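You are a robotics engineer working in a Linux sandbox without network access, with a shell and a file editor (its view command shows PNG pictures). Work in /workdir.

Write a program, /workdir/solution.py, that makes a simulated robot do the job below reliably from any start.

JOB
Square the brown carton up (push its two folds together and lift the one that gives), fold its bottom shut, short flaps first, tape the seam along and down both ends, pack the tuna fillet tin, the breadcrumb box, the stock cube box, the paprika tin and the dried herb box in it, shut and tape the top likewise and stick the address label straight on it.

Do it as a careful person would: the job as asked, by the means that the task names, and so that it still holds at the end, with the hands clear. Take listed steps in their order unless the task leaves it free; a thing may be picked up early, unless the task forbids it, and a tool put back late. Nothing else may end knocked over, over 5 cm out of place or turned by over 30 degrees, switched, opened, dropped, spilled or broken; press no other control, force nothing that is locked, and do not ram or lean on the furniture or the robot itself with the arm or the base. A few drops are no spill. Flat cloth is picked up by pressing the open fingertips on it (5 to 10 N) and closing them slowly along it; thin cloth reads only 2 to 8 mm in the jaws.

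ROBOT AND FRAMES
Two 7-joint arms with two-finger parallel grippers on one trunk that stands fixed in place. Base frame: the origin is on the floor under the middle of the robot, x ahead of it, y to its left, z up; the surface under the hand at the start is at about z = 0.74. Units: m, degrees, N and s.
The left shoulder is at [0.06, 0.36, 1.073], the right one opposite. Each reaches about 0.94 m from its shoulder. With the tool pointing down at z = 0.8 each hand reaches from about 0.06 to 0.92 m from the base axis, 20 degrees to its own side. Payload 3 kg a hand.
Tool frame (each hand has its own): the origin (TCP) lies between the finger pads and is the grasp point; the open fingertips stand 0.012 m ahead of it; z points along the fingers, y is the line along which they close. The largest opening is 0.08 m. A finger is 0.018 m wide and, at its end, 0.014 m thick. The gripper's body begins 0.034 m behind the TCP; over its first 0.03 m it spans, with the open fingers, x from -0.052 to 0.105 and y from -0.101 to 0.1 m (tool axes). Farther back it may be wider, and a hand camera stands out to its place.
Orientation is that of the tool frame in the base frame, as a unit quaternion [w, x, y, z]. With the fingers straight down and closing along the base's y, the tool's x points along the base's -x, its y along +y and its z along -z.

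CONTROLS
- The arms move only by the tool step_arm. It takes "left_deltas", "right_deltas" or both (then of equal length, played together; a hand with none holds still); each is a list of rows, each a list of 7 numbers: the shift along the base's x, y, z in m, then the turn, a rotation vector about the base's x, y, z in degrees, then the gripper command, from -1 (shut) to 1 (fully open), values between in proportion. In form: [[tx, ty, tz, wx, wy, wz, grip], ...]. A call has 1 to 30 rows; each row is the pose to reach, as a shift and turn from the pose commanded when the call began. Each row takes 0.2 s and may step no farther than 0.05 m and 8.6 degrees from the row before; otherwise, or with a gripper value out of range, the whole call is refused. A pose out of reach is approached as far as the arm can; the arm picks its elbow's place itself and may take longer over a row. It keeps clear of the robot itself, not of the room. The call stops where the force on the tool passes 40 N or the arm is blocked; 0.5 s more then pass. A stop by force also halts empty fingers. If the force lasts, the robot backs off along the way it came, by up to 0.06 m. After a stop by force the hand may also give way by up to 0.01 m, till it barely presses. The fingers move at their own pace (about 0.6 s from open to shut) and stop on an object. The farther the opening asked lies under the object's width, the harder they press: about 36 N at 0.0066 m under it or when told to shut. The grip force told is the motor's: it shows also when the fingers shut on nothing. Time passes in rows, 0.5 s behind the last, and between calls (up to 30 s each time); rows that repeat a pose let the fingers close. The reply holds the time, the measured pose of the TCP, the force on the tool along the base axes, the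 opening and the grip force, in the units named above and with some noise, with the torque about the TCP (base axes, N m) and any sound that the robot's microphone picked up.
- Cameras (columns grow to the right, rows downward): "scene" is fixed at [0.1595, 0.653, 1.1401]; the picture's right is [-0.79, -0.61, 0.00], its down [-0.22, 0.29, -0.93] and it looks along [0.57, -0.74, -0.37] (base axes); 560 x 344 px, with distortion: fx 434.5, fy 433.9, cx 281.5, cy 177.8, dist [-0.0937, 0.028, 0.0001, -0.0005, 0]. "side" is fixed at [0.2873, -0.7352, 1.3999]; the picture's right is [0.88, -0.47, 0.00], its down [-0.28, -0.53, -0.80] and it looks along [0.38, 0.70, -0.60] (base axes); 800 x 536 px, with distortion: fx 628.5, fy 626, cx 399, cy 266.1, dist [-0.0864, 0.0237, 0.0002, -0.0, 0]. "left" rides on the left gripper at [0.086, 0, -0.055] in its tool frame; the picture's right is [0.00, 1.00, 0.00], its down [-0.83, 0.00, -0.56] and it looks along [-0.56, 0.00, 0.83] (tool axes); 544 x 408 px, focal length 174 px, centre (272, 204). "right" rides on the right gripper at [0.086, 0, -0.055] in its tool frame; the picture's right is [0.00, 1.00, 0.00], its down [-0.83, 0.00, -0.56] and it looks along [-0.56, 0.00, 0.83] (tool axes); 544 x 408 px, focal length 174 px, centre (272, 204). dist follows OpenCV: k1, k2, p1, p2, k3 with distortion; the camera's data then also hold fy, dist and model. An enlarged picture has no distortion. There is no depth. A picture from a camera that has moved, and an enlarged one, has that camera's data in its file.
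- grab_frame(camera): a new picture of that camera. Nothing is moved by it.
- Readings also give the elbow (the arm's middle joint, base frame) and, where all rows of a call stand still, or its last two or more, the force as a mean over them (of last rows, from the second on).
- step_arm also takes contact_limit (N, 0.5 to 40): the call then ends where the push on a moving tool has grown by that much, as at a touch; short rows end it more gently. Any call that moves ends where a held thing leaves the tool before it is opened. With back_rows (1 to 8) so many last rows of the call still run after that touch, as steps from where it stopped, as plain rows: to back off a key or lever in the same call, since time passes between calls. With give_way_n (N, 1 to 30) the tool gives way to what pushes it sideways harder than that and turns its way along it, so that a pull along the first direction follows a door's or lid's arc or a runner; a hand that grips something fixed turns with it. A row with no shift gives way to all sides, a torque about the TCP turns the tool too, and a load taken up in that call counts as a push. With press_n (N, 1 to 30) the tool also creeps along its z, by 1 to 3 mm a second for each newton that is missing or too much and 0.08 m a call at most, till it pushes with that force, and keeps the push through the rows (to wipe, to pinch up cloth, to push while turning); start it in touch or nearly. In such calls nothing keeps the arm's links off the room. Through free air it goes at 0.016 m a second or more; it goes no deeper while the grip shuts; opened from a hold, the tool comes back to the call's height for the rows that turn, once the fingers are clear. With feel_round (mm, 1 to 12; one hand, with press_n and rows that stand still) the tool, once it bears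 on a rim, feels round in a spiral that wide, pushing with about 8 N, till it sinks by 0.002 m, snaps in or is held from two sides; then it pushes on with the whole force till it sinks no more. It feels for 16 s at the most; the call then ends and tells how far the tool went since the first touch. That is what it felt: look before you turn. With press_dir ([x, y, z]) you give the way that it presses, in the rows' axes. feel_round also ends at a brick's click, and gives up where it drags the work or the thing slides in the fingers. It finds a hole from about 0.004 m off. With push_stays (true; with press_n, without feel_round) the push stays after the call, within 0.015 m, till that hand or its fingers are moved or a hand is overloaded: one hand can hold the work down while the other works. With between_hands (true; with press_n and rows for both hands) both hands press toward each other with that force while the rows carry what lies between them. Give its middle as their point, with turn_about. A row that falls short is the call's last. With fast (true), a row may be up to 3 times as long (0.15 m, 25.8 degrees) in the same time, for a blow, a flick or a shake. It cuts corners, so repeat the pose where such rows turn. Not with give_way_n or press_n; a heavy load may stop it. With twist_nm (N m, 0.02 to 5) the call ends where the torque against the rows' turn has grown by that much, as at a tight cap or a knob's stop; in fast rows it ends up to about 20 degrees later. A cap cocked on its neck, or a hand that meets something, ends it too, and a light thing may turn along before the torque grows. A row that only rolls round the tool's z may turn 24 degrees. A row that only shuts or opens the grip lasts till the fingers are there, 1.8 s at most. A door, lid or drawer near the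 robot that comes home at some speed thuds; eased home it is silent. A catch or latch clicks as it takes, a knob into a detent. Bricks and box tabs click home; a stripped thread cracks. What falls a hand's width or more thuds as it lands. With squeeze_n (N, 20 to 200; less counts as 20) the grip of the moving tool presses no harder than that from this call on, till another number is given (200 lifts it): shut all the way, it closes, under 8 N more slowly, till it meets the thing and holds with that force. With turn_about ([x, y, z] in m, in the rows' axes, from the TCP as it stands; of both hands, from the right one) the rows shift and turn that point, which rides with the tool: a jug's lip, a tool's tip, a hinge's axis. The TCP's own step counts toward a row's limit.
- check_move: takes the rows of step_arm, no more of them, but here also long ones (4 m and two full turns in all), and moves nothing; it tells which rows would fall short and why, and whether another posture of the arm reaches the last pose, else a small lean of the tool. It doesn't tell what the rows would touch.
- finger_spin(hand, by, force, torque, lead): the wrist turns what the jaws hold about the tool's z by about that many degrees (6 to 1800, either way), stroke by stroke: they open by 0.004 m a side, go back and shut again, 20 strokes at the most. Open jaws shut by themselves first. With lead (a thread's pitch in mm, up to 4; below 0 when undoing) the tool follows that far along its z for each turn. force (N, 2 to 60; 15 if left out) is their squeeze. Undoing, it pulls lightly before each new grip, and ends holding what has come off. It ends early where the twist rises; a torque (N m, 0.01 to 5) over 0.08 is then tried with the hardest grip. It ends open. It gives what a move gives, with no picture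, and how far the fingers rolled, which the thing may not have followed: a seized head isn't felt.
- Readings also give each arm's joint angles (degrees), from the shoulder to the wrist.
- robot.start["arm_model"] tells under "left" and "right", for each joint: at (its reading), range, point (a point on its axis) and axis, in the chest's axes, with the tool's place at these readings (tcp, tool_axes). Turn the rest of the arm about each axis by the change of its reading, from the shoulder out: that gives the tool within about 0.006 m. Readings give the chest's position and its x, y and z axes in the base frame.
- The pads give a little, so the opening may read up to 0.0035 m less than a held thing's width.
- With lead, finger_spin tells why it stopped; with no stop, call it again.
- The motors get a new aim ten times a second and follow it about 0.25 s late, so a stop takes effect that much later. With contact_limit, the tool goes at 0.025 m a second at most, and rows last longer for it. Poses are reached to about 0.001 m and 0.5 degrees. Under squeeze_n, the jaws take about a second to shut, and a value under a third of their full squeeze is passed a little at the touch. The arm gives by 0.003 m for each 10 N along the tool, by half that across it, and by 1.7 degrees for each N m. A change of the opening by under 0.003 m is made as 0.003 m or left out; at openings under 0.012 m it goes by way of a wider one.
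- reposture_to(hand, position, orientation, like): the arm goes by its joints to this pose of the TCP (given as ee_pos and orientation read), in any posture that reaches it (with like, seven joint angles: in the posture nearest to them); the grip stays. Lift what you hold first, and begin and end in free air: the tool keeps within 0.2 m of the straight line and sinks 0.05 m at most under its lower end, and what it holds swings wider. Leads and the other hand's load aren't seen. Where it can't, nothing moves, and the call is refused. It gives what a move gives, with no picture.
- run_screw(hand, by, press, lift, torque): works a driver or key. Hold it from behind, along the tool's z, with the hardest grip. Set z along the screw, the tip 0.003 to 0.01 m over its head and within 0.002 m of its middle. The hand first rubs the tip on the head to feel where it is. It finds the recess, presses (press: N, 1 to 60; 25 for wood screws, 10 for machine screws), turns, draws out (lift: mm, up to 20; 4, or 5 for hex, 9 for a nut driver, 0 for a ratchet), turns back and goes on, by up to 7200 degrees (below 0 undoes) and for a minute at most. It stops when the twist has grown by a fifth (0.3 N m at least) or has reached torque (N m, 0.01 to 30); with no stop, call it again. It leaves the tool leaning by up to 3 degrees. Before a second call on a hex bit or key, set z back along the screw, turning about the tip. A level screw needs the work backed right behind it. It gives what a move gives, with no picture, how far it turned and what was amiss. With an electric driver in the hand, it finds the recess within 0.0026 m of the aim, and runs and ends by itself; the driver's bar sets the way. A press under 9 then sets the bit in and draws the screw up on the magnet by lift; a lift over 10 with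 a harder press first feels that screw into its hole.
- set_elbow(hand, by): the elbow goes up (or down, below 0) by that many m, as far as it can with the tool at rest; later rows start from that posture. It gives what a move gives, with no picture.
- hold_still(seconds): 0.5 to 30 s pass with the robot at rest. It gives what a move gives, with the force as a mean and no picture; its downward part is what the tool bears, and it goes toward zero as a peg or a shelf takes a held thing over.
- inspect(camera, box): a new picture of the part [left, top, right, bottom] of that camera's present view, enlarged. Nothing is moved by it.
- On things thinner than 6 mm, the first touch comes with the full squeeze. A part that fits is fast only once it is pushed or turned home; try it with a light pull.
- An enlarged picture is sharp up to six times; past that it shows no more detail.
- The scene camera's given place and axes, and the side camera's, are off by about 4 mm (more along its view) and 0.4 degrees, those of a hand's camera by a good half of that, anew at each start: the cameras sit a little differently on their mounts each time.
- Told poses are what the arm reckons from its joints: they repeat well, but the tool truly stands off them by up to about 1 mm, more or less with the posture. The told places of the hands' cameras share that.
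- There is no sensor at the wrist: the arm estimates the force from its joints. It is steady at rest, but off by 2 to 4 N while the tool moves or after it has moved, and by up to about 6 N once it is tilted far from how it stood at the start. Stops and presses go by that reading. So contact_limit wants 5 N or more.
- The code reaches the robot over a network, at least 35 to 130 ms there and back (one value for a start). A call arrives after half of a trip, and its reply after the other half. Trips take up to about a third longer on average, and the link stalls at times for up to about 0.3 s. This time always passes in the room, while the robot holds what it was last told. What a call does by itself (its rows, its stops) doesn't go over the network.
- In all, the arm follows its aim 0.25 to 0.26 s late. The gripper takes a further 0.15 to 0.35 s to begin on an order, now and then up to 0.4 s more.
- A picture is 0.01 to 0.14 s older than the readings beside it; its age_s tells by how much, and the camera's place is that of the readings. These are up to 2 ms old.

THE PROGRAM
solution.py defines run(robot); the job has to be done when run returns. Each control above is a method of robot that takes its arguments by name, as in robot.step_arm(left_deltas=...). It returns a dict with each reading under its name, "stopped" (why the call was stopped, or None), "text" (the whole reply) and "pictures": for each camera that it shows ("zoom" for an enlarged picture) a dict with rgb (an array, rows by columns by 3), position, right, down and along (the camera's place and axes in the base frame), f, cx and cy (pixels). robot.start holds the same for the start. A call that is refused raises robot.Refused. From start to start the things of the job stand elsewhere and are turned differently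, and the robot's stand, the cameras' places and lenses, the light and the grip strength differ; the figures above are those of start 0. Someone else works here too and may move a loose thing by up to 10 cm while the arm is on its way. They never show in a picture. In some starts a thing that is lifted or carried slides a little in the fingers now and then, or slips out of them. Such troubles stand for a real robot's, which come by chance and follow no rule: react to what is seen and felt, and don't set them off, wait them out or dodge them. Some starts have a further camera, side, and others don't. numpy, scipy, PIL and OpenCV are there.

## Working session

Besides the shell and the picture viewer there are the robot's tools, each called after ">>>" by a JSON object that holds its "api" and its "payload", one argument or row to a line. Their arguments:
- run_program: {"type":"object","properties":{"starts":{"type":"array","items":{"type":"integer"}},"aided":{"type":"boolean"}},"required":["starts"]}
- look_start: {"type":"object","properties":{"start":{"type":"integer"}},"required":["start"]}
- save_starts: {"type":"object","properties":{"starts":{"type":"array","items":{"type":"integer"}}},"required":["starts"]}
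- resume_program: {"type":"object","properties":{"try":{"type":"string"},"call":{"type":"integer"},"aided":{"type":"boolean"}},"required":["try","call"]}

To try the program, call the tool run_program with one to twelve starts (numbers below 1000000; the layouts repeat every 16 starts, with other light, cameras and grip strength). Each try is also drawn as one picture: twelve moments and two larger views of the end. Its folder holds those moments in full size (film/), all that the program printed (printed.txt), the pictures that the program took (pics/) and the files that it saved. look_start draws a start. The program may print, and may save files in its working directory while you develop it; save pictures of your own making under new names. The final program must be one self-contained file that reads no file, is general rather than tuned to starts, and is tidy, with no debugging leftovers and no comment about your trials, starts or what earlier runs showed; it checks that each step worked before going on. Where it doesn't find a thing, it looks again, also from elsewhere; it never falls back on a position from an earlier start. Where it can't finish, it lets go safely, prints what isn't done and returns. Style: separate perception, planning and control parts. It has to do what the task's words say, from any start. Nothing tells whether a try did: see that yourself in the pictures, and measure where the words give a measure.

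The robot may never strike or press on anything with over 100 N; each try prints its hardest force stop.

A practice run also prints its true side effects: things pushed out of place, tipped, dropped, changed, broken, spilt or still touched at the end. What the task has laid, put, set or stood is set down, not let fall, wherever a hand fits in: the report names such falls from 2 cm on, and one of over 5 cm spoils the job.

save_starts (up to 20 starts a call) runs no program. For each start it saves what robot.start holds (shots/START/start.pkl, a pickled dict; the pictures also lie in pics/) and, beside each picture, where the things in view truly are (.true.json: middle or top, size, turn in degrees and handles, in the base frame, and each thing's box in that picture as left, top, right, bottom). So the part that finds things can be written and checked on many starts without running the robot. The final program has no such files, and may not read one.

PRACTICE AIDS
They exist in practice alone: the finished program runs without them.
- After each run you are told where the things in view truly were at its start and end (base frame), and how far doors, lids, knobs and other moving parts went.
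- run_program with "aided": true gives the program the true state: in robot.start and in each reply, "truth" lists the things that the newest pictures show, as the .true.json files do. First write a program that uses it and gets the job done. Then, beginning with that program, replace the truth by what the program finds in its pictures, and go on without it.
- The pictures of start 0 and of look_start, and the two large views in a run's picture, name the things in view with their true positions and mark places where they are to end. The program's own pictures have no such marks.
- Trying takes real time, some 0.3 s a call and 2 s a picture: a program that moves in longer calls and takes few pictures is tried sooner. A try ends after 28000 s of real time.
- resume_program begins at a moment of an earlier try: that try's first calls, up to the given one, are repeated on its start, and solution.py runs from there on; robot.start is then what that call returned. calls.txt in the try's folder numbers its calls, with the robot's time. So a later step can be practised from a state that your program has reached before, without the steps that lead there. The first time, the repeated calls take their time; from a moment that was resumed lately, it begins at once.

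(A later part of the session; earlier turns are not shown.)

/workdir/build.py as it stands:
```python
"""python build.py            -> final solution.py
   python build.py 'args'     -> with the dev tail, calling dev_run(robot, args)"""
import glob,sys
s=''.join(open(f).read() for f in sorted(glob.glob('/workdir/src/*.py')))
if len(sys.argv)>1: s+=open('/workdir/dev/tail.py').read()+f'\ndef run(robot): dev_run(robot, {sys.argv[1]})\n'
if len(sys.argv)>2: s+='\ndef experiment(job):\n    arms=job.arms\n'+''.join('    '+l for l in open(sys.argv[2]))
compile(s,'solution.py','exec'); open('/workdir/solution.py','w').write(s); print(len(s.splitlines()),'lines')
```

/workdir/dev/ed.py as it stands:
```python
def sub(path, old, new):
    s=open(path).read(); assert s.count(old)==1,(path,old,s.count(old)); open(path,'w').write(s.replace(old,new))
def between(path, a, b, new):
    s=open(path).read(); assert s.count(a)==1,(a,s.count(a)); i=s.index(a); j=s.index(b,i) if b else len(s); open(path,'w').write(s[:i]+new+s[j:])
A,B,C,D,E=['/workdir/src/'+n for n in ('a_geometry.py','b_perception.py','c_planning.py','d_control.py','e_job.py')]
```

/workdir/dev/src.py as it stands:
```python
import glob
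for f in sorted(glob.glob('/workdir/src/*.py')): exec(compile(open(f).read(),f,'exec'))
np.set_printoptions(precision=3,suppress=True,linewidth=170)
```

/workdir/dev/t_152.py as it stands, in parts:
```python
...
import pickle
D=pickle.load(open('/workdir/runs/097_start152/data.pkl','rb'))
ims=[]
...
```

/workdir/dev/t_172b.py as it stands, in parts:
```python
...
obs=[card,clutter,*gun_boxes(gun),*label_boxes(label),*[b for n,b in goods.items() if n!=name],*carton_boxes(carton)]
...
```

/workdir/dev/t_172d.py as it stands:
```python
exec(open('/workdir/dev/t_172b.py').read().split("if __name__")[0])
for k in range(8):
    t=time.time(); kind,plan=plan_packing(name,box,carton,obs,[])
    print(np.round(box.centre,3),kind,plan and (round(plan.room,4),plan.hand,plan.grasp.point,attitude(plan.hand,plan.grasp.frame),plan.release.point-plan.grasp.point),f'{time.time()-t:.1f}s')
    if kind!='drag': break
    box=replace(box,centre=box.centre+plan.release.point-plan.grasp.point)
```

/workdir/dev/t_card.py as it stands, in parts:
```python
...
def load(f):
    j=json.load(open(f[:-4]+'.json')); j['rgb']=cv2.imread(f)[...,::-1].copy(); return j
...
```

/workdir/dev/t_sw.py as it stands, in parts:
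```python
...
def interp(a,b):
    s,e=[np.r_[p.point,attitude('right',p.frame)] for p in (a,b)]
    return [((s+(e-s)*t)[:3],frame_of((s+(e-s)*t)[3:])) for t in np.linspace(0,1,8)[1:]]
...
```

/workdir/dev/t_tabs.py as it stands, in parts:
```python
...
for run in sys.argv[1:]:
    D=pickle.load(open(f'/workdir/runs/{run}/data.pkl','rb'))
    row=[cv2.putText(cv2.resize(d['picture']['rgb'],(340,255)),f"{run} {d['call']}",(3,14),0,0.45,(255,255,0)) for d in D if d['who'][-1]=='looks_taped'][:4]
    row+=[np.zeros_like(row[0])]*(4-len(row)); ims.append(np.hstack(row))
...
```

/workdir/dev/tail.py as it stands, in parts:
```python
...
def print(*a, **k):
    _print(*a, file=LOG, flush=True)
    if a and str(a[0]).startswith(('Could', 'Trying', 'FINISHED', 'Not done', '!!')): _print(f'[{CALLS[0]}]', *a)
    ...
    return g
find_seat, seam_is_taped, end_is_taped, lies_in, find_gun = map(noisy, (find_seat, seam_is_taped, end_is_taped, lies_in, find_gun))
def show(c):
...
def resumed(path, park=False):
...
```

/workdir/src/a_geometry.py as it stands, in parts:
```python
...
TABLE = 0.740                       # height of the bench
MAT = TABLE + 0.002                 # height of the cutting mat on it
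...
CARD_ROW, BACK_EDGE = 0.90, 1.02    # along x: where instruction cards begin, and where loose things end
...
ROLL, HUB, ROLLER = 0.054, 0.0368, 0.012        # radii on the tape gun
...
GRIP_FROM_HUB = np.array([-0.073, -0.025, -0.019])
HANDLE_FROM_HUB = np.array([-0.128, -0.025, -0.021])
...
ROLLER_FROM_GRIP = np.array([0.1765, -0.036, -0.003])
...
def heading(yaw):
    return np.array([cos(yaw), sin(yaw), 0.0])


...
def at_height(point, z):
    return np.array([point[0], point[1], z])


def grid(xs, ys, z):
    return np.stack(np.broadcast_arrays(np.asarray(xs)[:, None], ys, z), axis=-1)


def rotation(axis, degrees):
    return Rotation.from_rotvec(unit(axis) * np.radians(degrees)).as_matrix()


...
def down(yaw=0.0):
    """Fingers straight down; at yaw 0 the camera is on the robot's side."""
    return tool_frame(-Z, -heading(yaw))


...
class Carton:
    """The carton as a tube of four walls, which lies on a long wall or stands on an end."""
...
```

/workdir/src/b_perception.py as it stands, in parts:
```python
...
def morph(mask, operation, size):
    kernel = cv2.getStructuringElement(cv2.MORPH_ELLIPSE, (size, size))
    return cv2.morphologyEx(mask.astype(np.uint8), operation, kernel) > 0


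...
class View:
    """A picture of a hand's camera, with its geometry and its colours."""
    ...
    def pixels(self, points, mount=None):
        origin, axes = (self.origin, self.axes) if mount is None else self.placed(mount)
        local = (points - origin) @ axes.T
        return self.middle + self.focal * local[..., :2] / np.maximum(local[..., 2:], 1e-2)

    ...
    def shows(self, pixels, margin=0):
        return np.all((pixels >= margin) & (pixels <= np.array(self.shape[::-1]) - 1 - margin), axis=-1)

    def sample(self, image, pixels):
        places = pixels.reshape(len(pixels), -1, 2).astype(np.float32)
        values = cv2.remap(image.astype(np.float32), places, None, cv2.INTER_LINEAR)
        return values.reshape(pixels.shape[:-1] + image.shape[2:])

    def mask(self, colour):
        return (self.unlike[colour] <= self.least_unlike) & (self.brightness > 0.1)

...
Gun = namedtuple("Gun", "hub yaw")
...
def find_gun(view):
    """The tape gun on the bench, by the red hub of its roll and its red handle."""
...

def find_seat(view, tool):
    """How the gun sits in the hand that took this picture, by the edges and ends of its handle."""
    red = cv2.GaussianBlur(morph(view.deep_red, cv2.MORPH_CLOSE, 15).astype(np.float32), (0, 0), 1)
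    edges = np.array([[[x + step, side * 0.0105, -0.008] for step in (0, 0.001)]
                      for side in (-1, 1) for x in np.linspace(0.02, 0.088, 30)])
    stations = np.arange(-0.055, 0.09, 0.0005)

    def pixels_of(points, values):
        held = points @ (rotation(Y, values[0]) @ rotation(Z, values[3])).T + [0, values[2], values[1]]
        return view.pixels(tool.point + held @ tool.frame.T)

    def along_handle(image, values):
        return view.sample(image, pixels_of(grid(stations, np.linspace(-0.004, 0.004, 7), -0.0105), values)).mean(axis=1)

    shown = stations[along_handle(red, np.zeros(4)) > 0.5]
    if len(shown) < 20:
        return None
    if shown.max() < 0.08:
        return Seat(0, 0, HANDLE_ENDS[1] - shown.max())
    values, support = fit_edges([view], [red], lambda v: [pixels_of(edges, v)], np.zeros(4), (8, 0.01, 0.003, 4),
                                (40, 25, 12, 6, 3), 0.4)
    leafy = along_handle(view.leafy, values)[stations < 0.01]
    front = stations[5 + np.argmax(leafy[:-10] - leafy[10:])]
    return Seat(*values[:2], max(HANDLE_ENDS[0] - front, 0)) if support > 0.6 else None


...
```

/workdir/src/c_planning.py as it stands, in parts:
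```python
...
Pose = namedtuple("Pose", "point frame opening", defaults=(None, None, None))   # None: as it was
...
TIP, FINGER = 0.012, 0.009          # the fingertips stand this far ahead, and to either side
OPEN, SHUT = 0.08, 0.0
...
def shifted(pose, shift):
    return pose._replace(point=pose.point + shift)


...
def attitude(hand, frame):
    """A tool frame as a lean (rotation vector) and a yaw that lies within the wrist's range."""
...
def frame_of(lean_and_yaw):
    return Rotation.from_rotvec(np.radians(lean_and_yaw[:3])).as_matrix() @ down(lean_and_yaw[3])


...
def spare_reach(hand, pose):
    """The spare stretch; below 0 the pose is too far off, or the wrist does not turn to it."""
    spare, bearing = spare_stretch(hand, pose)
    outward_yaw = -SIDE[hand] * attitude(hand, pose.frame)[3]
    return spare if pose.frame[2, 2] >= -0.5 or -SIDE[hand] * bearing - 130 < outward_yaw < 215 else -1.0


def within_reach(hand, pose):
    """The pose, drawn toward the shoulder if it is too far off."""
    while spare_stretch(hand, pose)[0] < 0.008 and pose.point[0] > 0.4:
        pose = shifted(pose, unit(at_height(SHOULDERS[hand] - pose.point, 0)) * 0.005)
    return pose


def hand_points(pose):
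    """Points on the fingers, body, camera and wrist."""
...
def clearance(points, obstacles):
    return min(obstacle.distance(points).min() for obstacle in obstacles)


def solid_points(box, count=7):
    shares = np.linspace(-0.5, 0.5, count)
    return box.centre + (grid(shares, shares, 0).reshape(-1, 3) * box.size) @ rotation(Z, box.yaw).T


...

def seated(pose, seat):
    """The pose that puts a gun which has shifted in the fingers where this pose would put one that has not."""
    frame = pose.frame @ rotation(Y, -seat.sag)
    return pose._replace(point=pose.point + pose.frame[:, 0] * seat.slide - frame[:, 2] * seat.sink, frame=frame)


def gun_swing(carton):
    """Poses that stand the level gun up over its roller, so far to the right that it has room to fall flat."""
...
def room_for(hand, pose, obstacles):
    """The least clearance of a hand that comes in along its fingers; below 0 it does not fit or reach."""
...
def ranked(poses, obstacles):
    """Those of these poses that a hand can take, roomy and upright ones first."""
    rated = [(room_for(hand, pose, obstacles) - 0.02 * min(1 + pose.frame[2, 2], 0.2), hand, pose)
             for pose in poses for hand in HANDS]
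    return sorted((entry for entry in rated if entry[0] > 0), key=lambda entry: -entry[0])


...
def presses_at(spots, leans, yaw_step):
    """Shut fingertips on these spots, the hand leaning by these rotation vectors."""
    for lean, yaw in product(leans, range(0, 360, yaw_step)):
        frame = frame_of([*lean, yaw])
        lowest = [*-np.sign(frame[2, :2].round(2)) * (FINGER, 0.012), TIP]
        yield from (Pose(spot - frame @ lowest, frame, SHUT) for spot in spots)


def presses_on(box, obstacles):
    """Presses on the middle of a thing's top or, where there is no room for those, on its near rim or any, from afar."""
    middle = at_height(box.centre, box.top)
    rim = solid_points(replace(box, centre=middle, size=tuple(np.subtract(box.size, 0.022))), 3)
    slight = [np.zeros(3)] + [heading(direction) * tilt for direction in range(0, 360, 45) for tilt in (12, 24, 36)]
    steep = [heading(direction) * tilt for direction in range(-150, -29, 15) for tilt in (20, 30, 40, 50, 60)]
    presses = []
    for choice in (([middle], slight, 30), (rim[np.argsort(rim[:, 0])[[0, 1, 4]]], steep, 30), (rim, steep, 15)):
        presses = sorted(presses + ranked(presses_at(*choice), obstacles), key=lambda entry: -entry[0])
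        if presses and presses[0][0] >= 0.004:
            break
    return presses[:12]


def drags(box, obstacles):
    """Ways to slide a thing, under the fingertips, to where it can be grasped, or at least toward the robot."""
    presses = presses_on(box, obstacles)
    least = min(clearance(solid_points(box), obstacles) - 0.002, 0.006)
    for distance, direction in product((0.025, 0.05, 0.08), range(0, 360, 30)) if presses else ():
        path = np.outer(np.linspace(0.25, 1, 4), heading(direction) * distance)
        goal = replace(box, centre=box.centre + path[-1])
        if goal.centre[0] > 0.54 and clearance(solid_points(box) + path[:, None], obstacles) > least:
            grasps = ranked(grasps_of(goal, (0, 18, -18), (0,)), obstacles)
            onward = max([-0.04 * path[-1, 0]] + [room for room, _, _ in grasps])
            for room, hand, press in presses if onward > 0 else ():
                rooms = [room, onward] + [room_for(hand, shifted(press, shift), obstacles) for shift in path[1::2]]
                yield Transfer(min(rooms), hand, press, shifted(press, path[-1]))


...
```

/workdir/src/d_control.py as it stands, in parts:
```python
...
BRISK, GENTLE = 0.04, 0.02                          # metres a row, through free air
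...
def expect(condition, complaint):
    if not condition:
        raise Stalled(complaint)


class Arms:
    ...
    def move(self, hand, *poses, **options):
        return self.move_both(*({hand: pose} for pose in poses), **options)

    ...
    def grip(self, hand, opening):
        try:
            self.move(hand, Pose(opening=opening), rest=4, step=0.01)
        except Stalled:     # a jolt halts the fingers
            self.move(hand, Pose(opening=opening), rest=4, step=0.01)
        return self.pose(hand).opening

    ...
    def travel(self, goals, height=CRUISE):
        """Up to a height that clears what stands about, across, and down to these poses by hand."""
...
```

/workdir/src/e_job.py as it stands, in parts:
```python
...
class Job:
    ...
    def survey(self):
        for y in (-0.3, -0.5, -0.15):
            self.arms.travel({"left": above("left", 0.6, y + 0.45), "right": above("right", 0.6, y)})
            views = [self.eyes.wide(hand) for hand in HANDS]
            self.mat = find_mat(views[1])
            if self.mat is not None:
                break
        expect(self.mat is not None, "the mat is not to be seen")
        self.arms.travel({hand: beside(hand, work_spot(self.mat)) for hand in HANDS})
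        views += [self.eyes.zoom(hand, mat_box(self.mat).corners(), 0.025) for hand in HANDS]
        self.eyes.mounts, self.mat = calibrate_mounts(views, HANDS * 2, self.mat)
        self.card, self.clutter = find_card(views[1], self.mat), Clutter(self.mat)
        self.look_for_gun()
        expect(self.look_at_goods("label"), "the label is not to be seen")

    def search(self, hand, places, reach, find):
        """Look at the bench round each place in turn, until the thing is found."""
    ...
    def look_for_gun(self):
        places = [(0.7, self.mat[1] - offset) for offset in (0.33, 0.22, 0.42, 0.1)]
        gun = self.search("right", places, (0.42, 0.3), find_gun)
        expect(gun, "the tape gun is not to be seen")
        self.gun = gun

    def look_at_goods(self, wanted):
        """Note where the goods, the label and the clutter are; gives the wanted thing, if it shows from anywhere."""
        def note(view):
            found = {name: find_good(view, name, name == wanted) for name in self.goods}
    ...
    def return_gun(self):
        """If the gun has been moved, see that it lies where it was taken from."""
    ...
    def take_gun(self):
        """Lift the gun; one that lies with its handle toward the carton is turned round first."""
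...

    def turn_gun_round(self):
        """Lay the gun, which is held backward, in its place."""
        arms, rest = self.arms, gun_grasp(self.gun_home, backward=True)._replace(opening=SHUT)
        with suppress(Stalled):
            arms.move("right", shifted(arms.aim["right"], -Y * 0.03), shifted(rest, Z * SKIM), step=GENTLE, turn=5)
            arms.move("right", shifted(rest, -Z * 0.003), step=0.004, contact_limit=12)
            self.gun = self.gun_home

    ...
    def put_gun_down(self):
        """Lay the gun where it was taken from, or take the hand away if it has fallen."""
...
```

View /workdir/v/a.png

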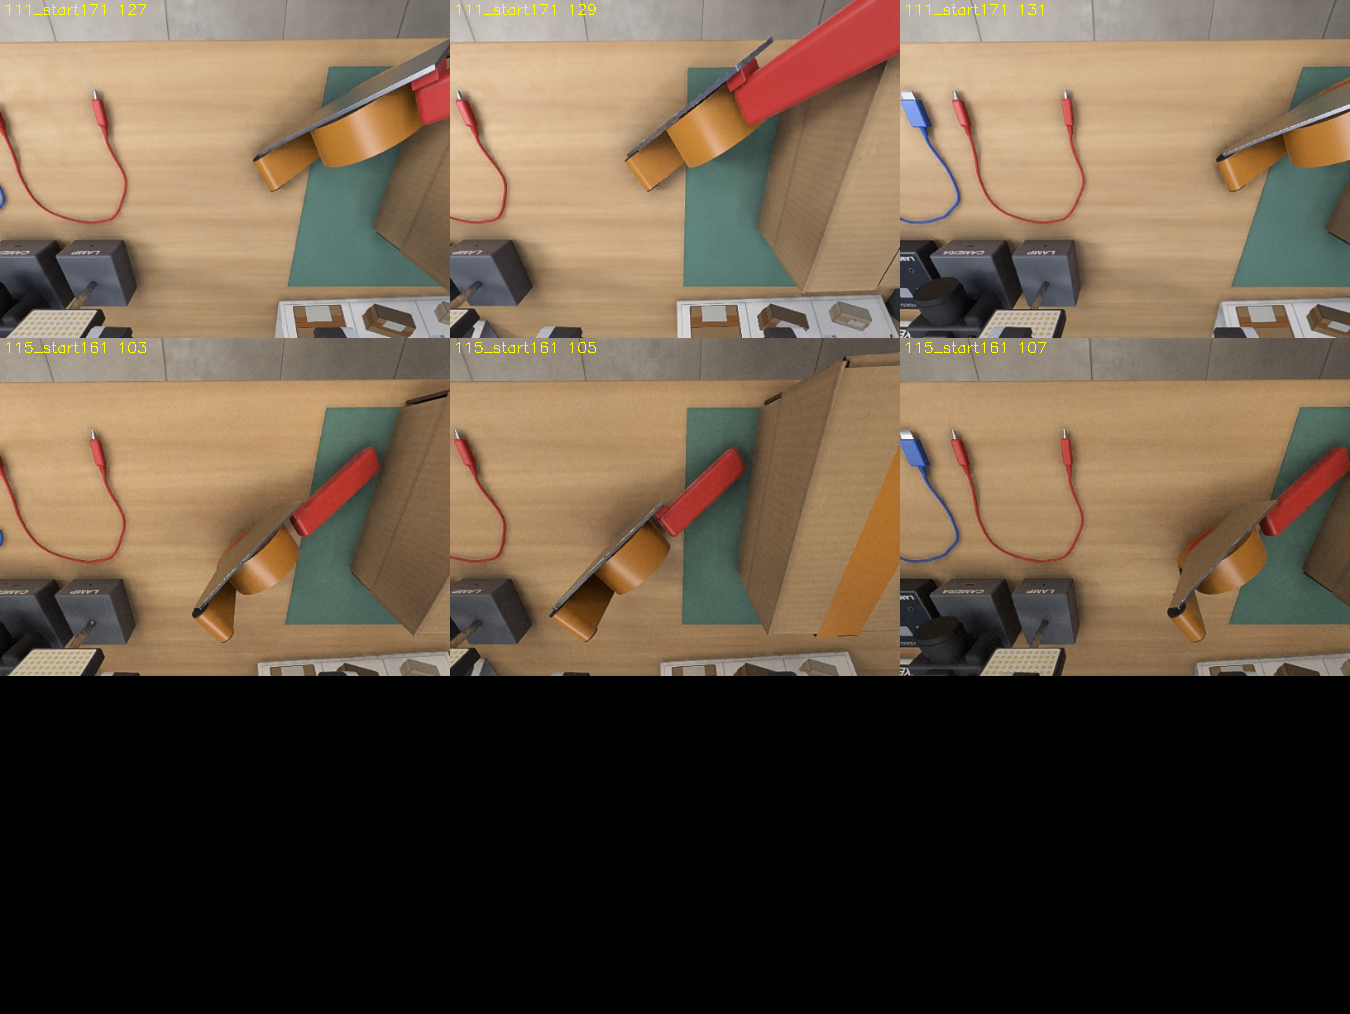

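```bash
cd /workdir; cat > dev/t_172e.py <<'EOF'
exec(open('/workdir/dev/t_172b.py').read().split("if __name__")[0])
P=presses_on(box,obs)
for r,h,p in P: print(round(r,4),h,p.point,attitude(h,p.frame),round(spare_reach(h,p),3))
least = min(clearance(solid_points(box), obs) - 0.002, 0.006); print(least)
for distance,direction in product((0.015,0.025,0.05),range(150,300,15)):
    path=np.outer(np.linspace(0.25,1,4),heading(direction)*distance)
    print(distance,direction,round(clearance(solid_points(box)+path[:,None],obs),4),[round(min(room_for(h,shifted(p,s),obs) for s in path[1::2]),4) for r,h,p in P[:8]])
EOF
python dev/t_172e.py
```

```text
0.006
0.015 150 -0.0038 []
0.015 165 0.0038 []
0.015 180 0.0076 []
0.015 195 0.0115 []
0.015 210 0.0131 []
0.015 225 0.0131 []
0.015 240 0.0153 []
0.015 255 0.0153 []
0.015 270 0.0164 []
0.015 285 0.0169 []
0.025 150 -0.0076 []
0.025 165 -0.0038 []
0.025 180 0.0055 []
0.025 195 0.0115 []
0.025 210 0.0148 []
0.025 225 0.0148 []
0.025 240 0.0169 []
0.025 255 0.0186 []
0.025 270 0.0186 []
0.025 285 0.0186 []
0.05 150 -0.0229 []
0.05 165 -0.0153 []
0.05 180 -0.0038 []
0.05 195 0.0115 []
0.05 210 0.0148 []
0.05 225 0.0191 []
0.05 240 0.0196 []
0.05 255 0.0148 []
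0.05 270 0.0191 []
0.05 285 0.0257 []
```

```bash
cd /workdir; cat dev/src.py; cat > dev/t_172e.py <<'EOF'
exec(open('/workdir/dev/t_172b.py').read().split("if __name__")[0])
middle=at_height(box.centre,box.top)
rim = solid_points(replace(box, centre=middle, size=tuple(np.subtract(box.size, 0.022))), 3)
spot=rim[np.argsort(rim[:,0])[5]]
frame=frame_of([*(heading(-75)*40),270]); lowest=[*-np.sign(frame[2,:2].round(2))*(FINGER,0.012),TIP]
p=Pose(spot-frame@lowest,frame,SHUT); print(p, room_for('left',p,obs))
pts=hand_points(p); sweep=pts-frame[:,2]*np.arange(0,0.1,0.015)[:,None,None]
print([round(o.distance(sweep).min(),3) for o in obs], pts[:,2].min()-MAT)
EOF
python dev/t_172e.py; grep -n -A14 "^class Card" src/a_geometry.py;  sed -n 208,224p src/b_perception.py
```

```text
import glob
for f in sorted(glob.glob('/workdir/src/*.py')): exec(compile(open(f).read(),f,'exec'))
np.set_printoptions(precision=3,suppress=True,linewidth=170)
Pose(point=array([0.923, 0.135, 0.782]), frame=array([[-0.058,  0.782,  0.621],
       [ 0.984, -0.058,  0.166],
       [ 0.166,  0.621, -0.766]]), opening=0.0) -0.002967126946775922
[np.float64(0.176), np.float64(0.015), np.float64(0.676), np.float64(0.657), np.float64(0.651), np.float64(0.651), np.float64(0.66), np.float64(0.68), np.float64(0.741), np.float64(0.018), np.float64(0.038), np.float64(0.193), np.float64(0.154), np.float64(0.295), np.float64(0.221), np.float64(0.338), np.float64(0.285)] -0.002967126946775922
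141:class Card:
142-    """The instruction card, which leans back from the middle of its lower edge."""
143-    foot: np.ndarray
144-    yaw: float
145-
146-    @property
147-    def axes(self):
148-        """Into its face, along its lower edge, and up it."""
149-        return rotation(Z, self.yaw) @ rotation(Y, CARD_LEAN)
150-
151-    def distance(self, points):
152-        return Box(np.array([0.05, 0, 0.15]), 0, (0.11, CARD_WIDTH + 0.02, 0.32)).distance((points - self.foot) @ self.axes)
153-
154-
155-@dataclass(frozen=True)
def find_card(view, mat):
    """The instruction card behind the mat, by its pale margin."""
    def rim(inset):
        half = CARD_WIDTH / 2 - inset
        return np.array([[0, y * half, inset] for y in np.linspace(-1, 1, 25)]
                        + [[0, y * half, z] for y in (-1, 1) for z in np.linspace(0.02, 0.1, 6)])

    pale = view.mask("grey") & (view.brightness > 0.45)
    feet = grid(mat[0] + np.arange(0.17, 0.34, 0.004), mat[1] + np.arange(-0.1, 0.1, 0.008), TABLE).reshape(-1, 1, 3)
    found = []
    for yaw in range(-14, 15, 2):
        inner, outer = (view.sample(pale, view.pixels(feet + rim(inset) @ Card(None, yaw).axes.T)).mean(axis=1)
                        for inset in (0.008, -0.008))
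        found.append((np.max(inner - outer), Card(feet[np.argmax(inner - outer), 0], yaw)))
    contrast, card = max(found, key=lambda item: item[0])
    return card if contrast > 0.3 else None
```

```bash
cd /workdir; cat > dev/t_172c.py <<'EOF'
exec(open('/workdir/dev/t_172b.py').read().split("if __name__")[0])
middle=at_height(box.centre,box.top)
rim = solid_points(replace(box, centre=middle, size=tuple(np.subtract(box.size, 0.022))), 3)
res=[]
for si,spot in enumerate(rim[np.argsort(rim[:,0])]):
  for direction in range(-150,-29,15):
    for tilt in (20,25,30,35,40,45,50,60):
      for yaw in range(0,360,15):
        frame=frame_of([*(heading(direction)*tilt),yaw])
        lowest=[*-np.sign(frame[2,:2].round(2))*(FINGER,0.012),TIP]
        p=Pose(spot-frame@lowest,frame,SHUT)
        back=-frame[:,2]
        reach=min(spare_reach('left',shifted(p,s)) for s in (0,back*0.06,at_height([0,0],0.9-p.point[2])))
        if reach<0.004: continue
        pts=hand_points(p); sweep=pts+back*np.arange(0,0.1,0.015)[:,None,None]
        cl=[obs[k].distance(sweep).min() for k in (1,9,10)]+[pts[:,2].min()-MAT]
        res.append((round(min(cl),4),si,direction,tilt,yaw,round(reach,3),np.round(cl,3)))
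res.sort(key=lambda r:-r[0])
for r in res[:16]: print(r)
EOF
time python dev/t_172c.py
```

```text
(np.float64(0.0081), 2, -75, 35, 285, np.float64(0.012), array([0.01 , 0.025, 0.046, 0.008]))
(np.float64(0.0081), 4, -75, 35, 285, np.float64(0.008), array([0.01 , 0.027, 0.047, 0.008]))
(np.float64(0.0081), 5, -90, 35, 270, np.float64(0.012), array([0.01 , 0.024, 0.046, 0.008]))
(np.float64(0.0081), 7, -90, 35, 270, np.float64(0.007), array([0.01 , 0.026, 0.048, 0.008]))
(np.float64(0.0075), 5, -105, 35, 105, np.float64(0.015), array([0.011, 0.014, 0.029, 0.008]))
(np.float64(0.0075), 7, -105, 35, 105, np.float64(0.01), array([0.011, 0.016, 0.034, 0.008]))
(np.float64(0.0075), 8, -105, 35, 105, np.float64(0.005), array([0.011, 0.018, 0.04 , 0.008]))
(np.float64(0.0055), 5, -120, 35, 105, np.float64(0.01), array([0.005, 0.02 , 0.042, 0.013]))
(np.float64(0.0044), 7, -90, 35, 105, np.float64(0.005), array([0.018, 0.004, 0.024, 0.006]))
(np.float64(0.0042), 5, -90, 35, 105, np.float64(0.009), array([0.019, 0.004, 0.019, 0.006]))
(np.float64(0.0042), 7, -105, 35, 90, np.float64(0.011), array([0.005, 0.004, 0.005, 0.006]))
(np.float64(0.0042), 8, -105, 35, 90, np.float64(0.006), array([0.005, 0.004, 0.01 , 0.006]))
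(np.float64(0.0038), 0, -60, 35, 300, np.float64(0.006), array([0.004, 0.015, 0.034, 0.008]))
(np.float64(0.0038), 7, -120, 35, 105, np.float64(0.005), array([0.004, 0.022, 0.046, 0.013]))
(np.float64(0.0023), 5, -105, 35, 90, np.float64(0.016), array([0.004, 0.004, 0.002, 0.006]))
(np.float64(0.0015), 7, -120, 35, 90, np.float64(0.006), array([0.002, 0.02 , 0.02 , 0.008]))
real	0m9.915s
user	0m8.794s
sys	0m1.287s
```

```bash
cd /workdir; cat > /tmp/e.py <<'EOF'
exec(open('/workdir/dev/ed.py').read())
between(C,'def presses_on(','def drags(','''def presses_on(box, obstacles):
    """Presses on the middle of a thing's top or, where there is no room for those, on its rim from afar."""
    def ahead(*tilts):
        return [heading(direction) * tilt for direction in range(-150, -29, 15) for tilt in tilts]

    middle = at_height(box.centre, box.top)
    rim = solid_points(replace(box, centre=middle, size=tuple(np.subtract(box.size, 0.022))), 3)
    slight = [np.zeros(3)] + [heading(direction) * tilt for direction in range(0, 360, 45) for tilt in (12, 24, 36)]
    presses = []
    for choice in (([middle], slight, 30), (rim[np.argsort(rim[:, 0])[[0, 1, 4]]], ahead(20, 30, 40, 50, 60), 30),
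                   (rim[rim[:, 0] > CARD_ROW - 0.05], ahead(25, 35, 45), 15)):
        presses = sorted(presses + ranked(presses_at(*choice), obstacles), key=lambda entry: -entry[0])
        if presses and presses[0][0] >= 0.004:
            break
    return presses[:12]


''')
EOF
python /tmp/e.py; python dev/t_172d.py
```

```text
[0.921 0.153 0.752] drag (np.float64(0.0017), 'left', array([0.918, 0.152, 0.781]), array([  9.059, -33.807,   0.   , -75.   ]), array([-0.043, -0.025,  0.   ])) 9.5s
[0.878 0.128 0.752] drag (np.float64(0.0038), 'left', array([0.884, 0.128, 0.78 ]), array([ -0., -24.,   0., -90.]), array([-0.08,  0.  ,  0.  ])) 0.6s
[0.798 0.128 0.752] relay (np.float64(0.009), 'left', array([0.801, 0.116, 0.763]), array([  0.   ,  -0.   ,   0.   , -73.063]), array([-0.224, -0.05 ,  0.   ])) 1.7s
```

```bash
cd /workdir; cat > /tmp/e.py <<'EOF'
exec(open('/workdir/dev/ed.py').read())
sub(B,'def find_seat(view, tool):','''def find_gun_on_rim(view):
    """The tape gun standing on the rim of its roll: a point on the part that sticks up, and the heading of its head."""
    roller, handle = GRIP_FROM_HUB + ROLLER_FROM_GRIP, HANDLE_FROM_HUB + np.outer(np.linspace(-0.055, 0.055, 7), X)
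    roll = grid([-0.035, 0, 0.035], [-0.035, 0, 0.035], -0.015).reshape(-1, 3)
    parts = [(view.warm > 0.3, roll), (view.mask("orange"), roller + np.outer([-0.012, 0, 0.012], Z)),
             (view.deep_red, np.r_[handle + Z * 0.006, handle - Z * 0.006]),
             (~view.deep_red, np.r_[handle[:5] + Z * 0.03, handle[:5] - Z * 0.03, handle[:2] - X * 0.045])]
    hubs = grid(np.arange(0.45, 1.0, 0.008), np.arange(-1.0, 0.0, 0.008), TABLE + ROLL).reshape(-1, 1, 3)
    hubs = hubs[view.sample(morph(view.mask("orange"), cv2.MORPH_DILATE, 41), view.pixels(hubs))[:, 0] > 0]
    found = [(0, None, None)]
    for yaw, (pitch, top) in product(range(0, 360, 6), ((51, handle[4]), (-21, roller))) if len(hubs) else ():
        axes = rotation(Z, yaw) @ rotation(Y, pitch) @ rotation(X, -90)
        likeness = np.prod([view.sample(colour, view.pixels(hubs + points @ axes.T)).mean(axis=1)
                            for colour, points in parts], axis=0)
        found.append((likeness.max(), hubs[np.argmax(likeness), 0] + axes @ top, yaw))
    likeness, top, yaw = max(found, key=lambda entry: entry[0])
    print("rim", likeness)
    return (top, yaw) if likeness > 0.7 else None


def find_seat(view, tool):''')
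EOF
python /tmp/e.py; cat > dev/t_rim.py <<'EOF'
from src import *
import pickle,time,os
ims=[]
for run,a,b in (('111_start171',127,134),('115_start161',100,110),('111_start165',100,150),('084_start109',0,400),('097_start152',366,381)):
  if not os.path.exists(f'/workdir/runs/{run}/data.pkl'): continue
  D=pickle.load(open(f'/workdir/runs/{run}/data.pkl','rb'))
  n=0
  for d in D:
    if a<=d['call']<=b and 'look_for_gun' in d['who']:
        v=View(d['picture'],d['gains'],d['mount']); g=find_gun(v)
        if g is None and n<4:
            t=time.time(); r=find_gun_on_rim(v)
            n+=1; print(run,d['call'],np.round(d['pose'][0],3),r,round(time.time()-t,1))
            im=d['picture']['rgb'].copy()
            if r:
                p=v.pixels(np.array([r[0],r[0]+heading(r[1])*0.04])).astype(int)
                cv2.arrowedLine(im,tuple(p[0]),tuple(p[1]),(0,255,255),2)
            ims.append(cv2.putText(cv2.resize(im,(360,270)),f"{run} {d['call']}",(3,14),0,0.5,(255,255,0)))
ims=(ims+[ims[0]*0]*16)[:16]
cv2.imwrite('/workdir/v/a.png',np.vstack([np.hstack(ims[i:i+4]) for i in (0,4,8,12)])[...,::-1])
EOF
python dev/t_rim.py
```

```text
rim 0.12698413
111_start171 127 [ 0.66  -0.661  1.05 ] None 0.2
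rim 0.3634259
111_start171 129 [ 0.66  -0.551  1.051] None 0.2
rim 0.0077808537
111_start171 131 [ 0.66  -0.751  1.05 ] None 0.2
rim 0.5416666
111_start171 133 [ 0.66  -0.431  1.05 ] None 0.2
rim 0.804145
115_start161 103 [ 0.66  -0.608  1.051] (array([ 0.756, -0.606,  0.888]), 312) 0.1
rim 0.8958333
115_start161 105 [ 0.66  -0.498  1.051] (array([ 0.756, -0.614,  0.888]), 312) 0.3
rim 0.37037036
115_start161 107 [ 0.66  -0.698  1.05 ] None 0.2
rim 0.8888889
115_start161 109 [ 0.66  -0.378  1.05 ] (array([ 0.748, -0.614,  0.888]), 312) 0.3
```

View /workdir/v/a.png

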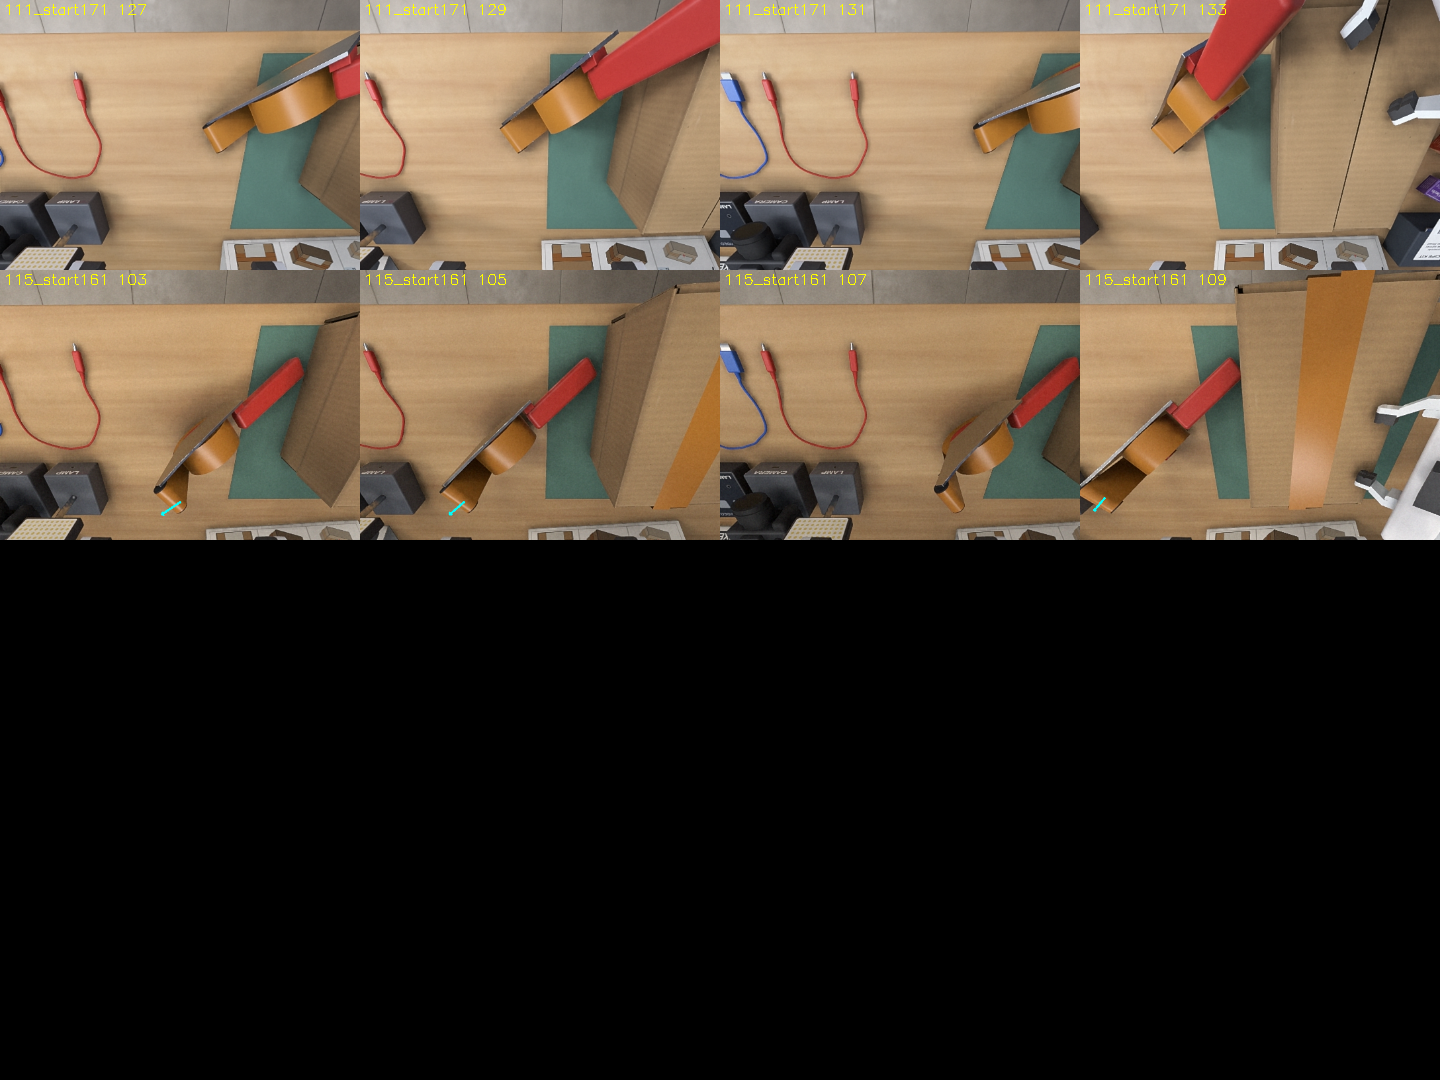

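```bash
cd /workdir; cat > /tmp/e.py <<'EOF'
exec(open('/workdir/dev/ed.py').read())
between(B,'def find_gun_on_rim(view):','def find_seat(view, tool):','''def find_gun_on_rim(view):
    """The tape gun standing on the rim of its roll: a point on the part that sticks up, and the heading of its head."""
    def likeness(colour, points):
        pixels = view.pixels(points)
        return np.where(view.shows(pixels), view.sample(colour, pixels), 0.75).mean(axis=1)

    roller, handle = GRIP_FROM_HUB + ROLLER_FROM_GRIP, HANDLE_FROM_HUB + np.outer(np.linspace(-0.055, 0.055, 7), X)
    parts = [(view.warm > 0.3, grid([-0.035, 0, 0.035], [-0.035, 0, 0.035], -0.015).reshape(-1, 3)),
             (view.mask("orange"), roller + np.outer([-0.012, 0, 0.012], Z)),
             (view.deep_red, np.r_[handle + Z * 0.006, handle - Z * 0.006]),
             (~view.deep_red, np.r_[handle[:5] + Z * 0.03, handle[:5] - Z * 0.03, handle[:2] - X * 0.045])]
    hubs = grid(np.arange(0.45, 1.0, 0.008), np.arange(-1.0, 0.0, 0.008), TABLE + ROLL).reshape(-1, 1, 3)
    found = []
    for yaw, (pitch, top) in product(range(0, 360, 6), ((51, handle[1]), (-21, roller))):       # handle up, roller up
        axes = rotation(Z, yaw) @ rotation(Y, pitch) @ rotation(X, -90)
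        scores = np.prod([likeness(colour, hubs + points @ axes.T) for colour, points in parts], axis=0)
        found.append((scores.max(), hubs[np.argmax(scores), 0] + axes @ top, yaw))
    score, top, yaw = max(found, key=lambda entry: entry[0])
    return (top, yaw) if score > 0.65 else None


''')
sub(C,'def seated(pose, seat):','''def laying_flat(top, yaw):
    """Poses of the shut fingers that ease a gun which stands on its rim over, so that its hub comes up."""
    return [Pose(top + heading(yaw + 90) * aside + Z * height, down(yaw + 180), SHUT)
            for aside, height in ((0.06, 0.05), (0.06, 0), (0.02, 0), (-0.08, -0.01))]


def seated(pose, seat):''')
sub(E,'''        gun = self.search("right", places, (0.42, 0.3), find_gun)
        expect(gun, "the tape gun is not to be seen")
        self.gun = gun
''','''        gun = self.search("right", places, (0.42, 0.3), find_gun)
        for _ in range(3):
            if gun is None and self.gun_home and self.lay_gun_flat():
                gun = self.search("right", places, (0.42, 0.3), find_gun)
        expect(gun, "the tape gun is not to be seen")
        self.gun = gun
''')
sub(E,'''    def turn_gun_round(self):''','''    def lay_gun_flat(self):
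        """If the gun has fallen onto the rim of its roll, push it over; tells whether it had."""
        places = [(x, self.mat[1] - offset) for x, offset in ((0.62, 0.2), (0.66, 0.28), (0.56, 0.12))]
        found = self.search("right", places, (0.5, 0.3), find_gun_on_rim)
        if found:
            path = [within_reach("right", pose) for pose in laying_flat(*found)]
            self.arms.travel({"right": path[0]})
            self.arms.move("right", *path[1:], step=0.005, contact_limit=12)
        return bool(found)

    def turn_gun_round(self):''')
EOF
python /tmp/e.py; python dev/t_rim.py; sed -i 's/^find_seat, seam_is_taped, end_is_taped, lies_in, find_gun = map(noisy, (find_seat, seam_is_taped, end_is_taped, lies_in, find_gun))/find_seat, seam_is_taped, end_is_taped, lies_in, find_gun, find_gun_on_rim = map(noisy, (find_seat, seam_is_taped, end_is_taped, lies_in, find_gun, find_gun_on_rim))/' dev/tail.py
cat > /tmp/exp.py <<'EOF'
resumed('/workdir/runs/111_start161/state4.pkl')(job)
job.carton=carton=Carton(0.6345,-0.3127,1.6,91.2,on_flaps=True,flaps=(90,)*4)
arms.aim['left']=arms.aim['left']._replace(opening=0.06)
job.gun_home=job.gun=Gun(np.array([.738,-.623,.79]),13.6)
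job.put_gun_down()
sw=gun_swing(carton)
try:
  for k in (3,4,4.5,5):
    job.take_gun()
    i=int(k); f=k-i; yaw=np.interp(15*k, (0, 45, 90), (0, -65, -90))
    path=sw[:i+1]+([Pose((sw[i].point+sw[i+1].point)/2, rotation(heading(90+yaw),15*k)@down(yaw))] if f else [])
    arms.move('right',*path,step=GENTLE)
    with suppress(Stalled): arms.grip('right',0.04)
    job.put_gun_down()
    job.look_for_gun(); print('!! dropped at',15*k,job.gun)
  job.return_gun(); print('!! home', job.gun)
except Stalled as e: print('!!',e)
EOF
python build.py 'first=99' /tmp/exp.py
```

```text
111_start171 127 [ 0.66  -0.661  1.05 ] None 2.5
111_start171 129 [ 0.66  -0.551  1.051] (array([ 0.536, -0.432,  0.938]), 306) 2.6
111_start171 131 [ 0.66  -0.751  1.05 ] None 2.6
111_start171 133 [ 0.66  -0.431  1.05 ] (array([ 0.536, -0.432,  0.938]), 306) 2.6
115_start161 103 [ 0.66  -0.608  1.051] (array([ 0.756, -0.606,  0.888]), 312) 2.5
115_start161 105 [ 0.66  -0.498  1.051] (array([ 0.756, -0.614,  0.888]), 312) 2.6
115_start161 107 [ 0.66  -0.698  1.05 ] None 2.5
115_start161 109 [ 0.66  -0.378  1.05 ] (array([ 0.59 , -0.41 ,  0.938]), 300) 2.5
2283 lines
```

>>> {"api": "resume_program", "payload": {
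  "try": "111_start161",
  "call": 106
}}

```text
start 161: the program ran to its end; ended at 459 s after 98 calls; force stops 0; side effects: rk carton back bottom is still touched; rk carton front bottom is still touched; picture: runs/117_start161/film.png
truly, at the start (base frame, m): brown carton middle [0.673, -0.21, 0.744], turned -84.0 degrees; tuna fillet tin middle [0.571, 0.124, 0.753], turned -96.0 degrees; brown carton inside top [0.634, -0.214, 0.82], turned -84.0 degrees; breadcrumb box middle [0.705, 0.108, 0.756], turned -94.0 degrees; stock cube box middle [0.563, -0.001, 0.752], turned -91.0 degrees; paprika tin middle [0.633, 0.008, 0.755], turned -75.0 degrees; dried herb box middle [0.736, 0.013, 0.753], turned -85.0 degrees; address label middle [0.839, 0.1, 0.815], turned -114.0 degrees; slim sweet corn tuna can middle [0.688, 0.263, 0.768], turned -65.0 degrees; slim hot pepper tuna can middle [0.605, 0.263, 0.768], turned -65.0 degrees; slim sweet pepper tuna can middle [0.771, 0.263, 0.768], turned -125.0 degrees; label feeder middle [0.863, 0.09, 0.777], turned -114.0 degrees; slim sweet pepper tuna can middle [0.688, 0.345, 0.768], turned -45.0 degrees; slim sweet corn tuna can middle [0.605, 0.345, 0.768], turned -125.0 degrees; slim hot pepper tuna can middle [0.854, 0.263, 0.768], turned -125.0 degrees; brown carton back bottom flap middle [0.605, -0.368, 0.753], turned to 0.0 degrees (shut 90.0, open 0.0)
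truly, at the end (base frame, m): brown carton middle [0.632, -0.237, 0.863], turned -178.0 degrees; tuna fillet tin middle [0.571, 0.124, 0.753], turned -96.0 degrees; brown carton inside top [0.634, -0.313, 0.903], turned -178.0 degrees; breadcrumb box middle [0.705, 0.108, 0.756], turned -94.0 degrees; stock cube box middle [0.563, -0.001, 0.752], turned -91.0 degrees; paprika tin middle [0.633, 0.008, 0.755], turned -75.0 degrees; dried herb box middle [0.736, 0.013, 0.753], turned -85.0 degrees; address label middle [0.839, 0.1, 0.815], turned -114.0 degrees; brown carton right bottom flap middle [0.562, -0.315, 0.905], turned to 89.7 degrees (shut 90.0, open 0.0); brown carton right wall middle [0.524, -0.317, 0.863], turned to 91.0 degrees (shut 90.0, open 0.0); brown carton front bottom flap middle [0.633, -0.275, 0.909], turned to 90.0 degrees (shut 90.0, open 0.0); brown carton back bottom flap middle [0.638, -0.352, 0.909], turned to 90.0 degrees (shut 90.0, open 0.0); brown carton back wall middle [0.639, -0.39, 0.863], turned to 89.0 degrees (shut 90.0, open 0.0); brown carton left bottom flap middle [0.709, -0.312, 0.905], turned to 89.7 degrees (shut 90.0, open 0.0); brown carton right top flap middle [0.524, -0.317, 0.783], turned to -0.0 degrees (shut 90.0, open 0.0); brown carton back top flap middle [0.639, -0.39, 0.78], turned to -0.1 degrees (shut 90.0, open 0.0)
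truly, parts that move: brown carton back bottom flap turns from 90 (shut) to 0 (open) degrees: 0 at the start, 0 to 90 on the way, 90 at the end; brown carton right bottom flap turns from 90 (shut) to 0 (open) degrees: 89.7 at the start, 89.7 to 89.7 on the way, 89.7 at the end; brown carton right wall turns from 90 (shut) to 0 (open) degrees: 91.1 at the start, 91 to 91.1 on the way, 91 at the end; brown carton front bottom flap turns from 90 (shut) to 0 (open) degrees: 90 at the start, 90 to 90 on the way, 90 at the end; brown carton back wall turns from 90 (shut) to 0 (open) degrees: 88.9 at the start, 88.9 to 89 on the way, 89 at the end; brown carton right top flap turns from 90 (shut) to 0 (open) degrees: -0 at the start, -0 to -0 on the way, -0 at the end; brown carton back top flap turns from 90 (shut) to 0 (open) degrees: -0.6 at the start, -0.6 to 0.1 on the way, -0.1 at the end; brown carton left bottom flap turns from 90 (shut) to 0 (open) degrees: 89.7 at the start, 89.7 to 89.7 on the way, 89.7 at the end
[27] !! dropped at 45 Gun(hub=array([ 0.6  , -0.576,  0.79 ]), yaw=-56.22511108863339)
[98] !! the tape gun is not to be seen
```

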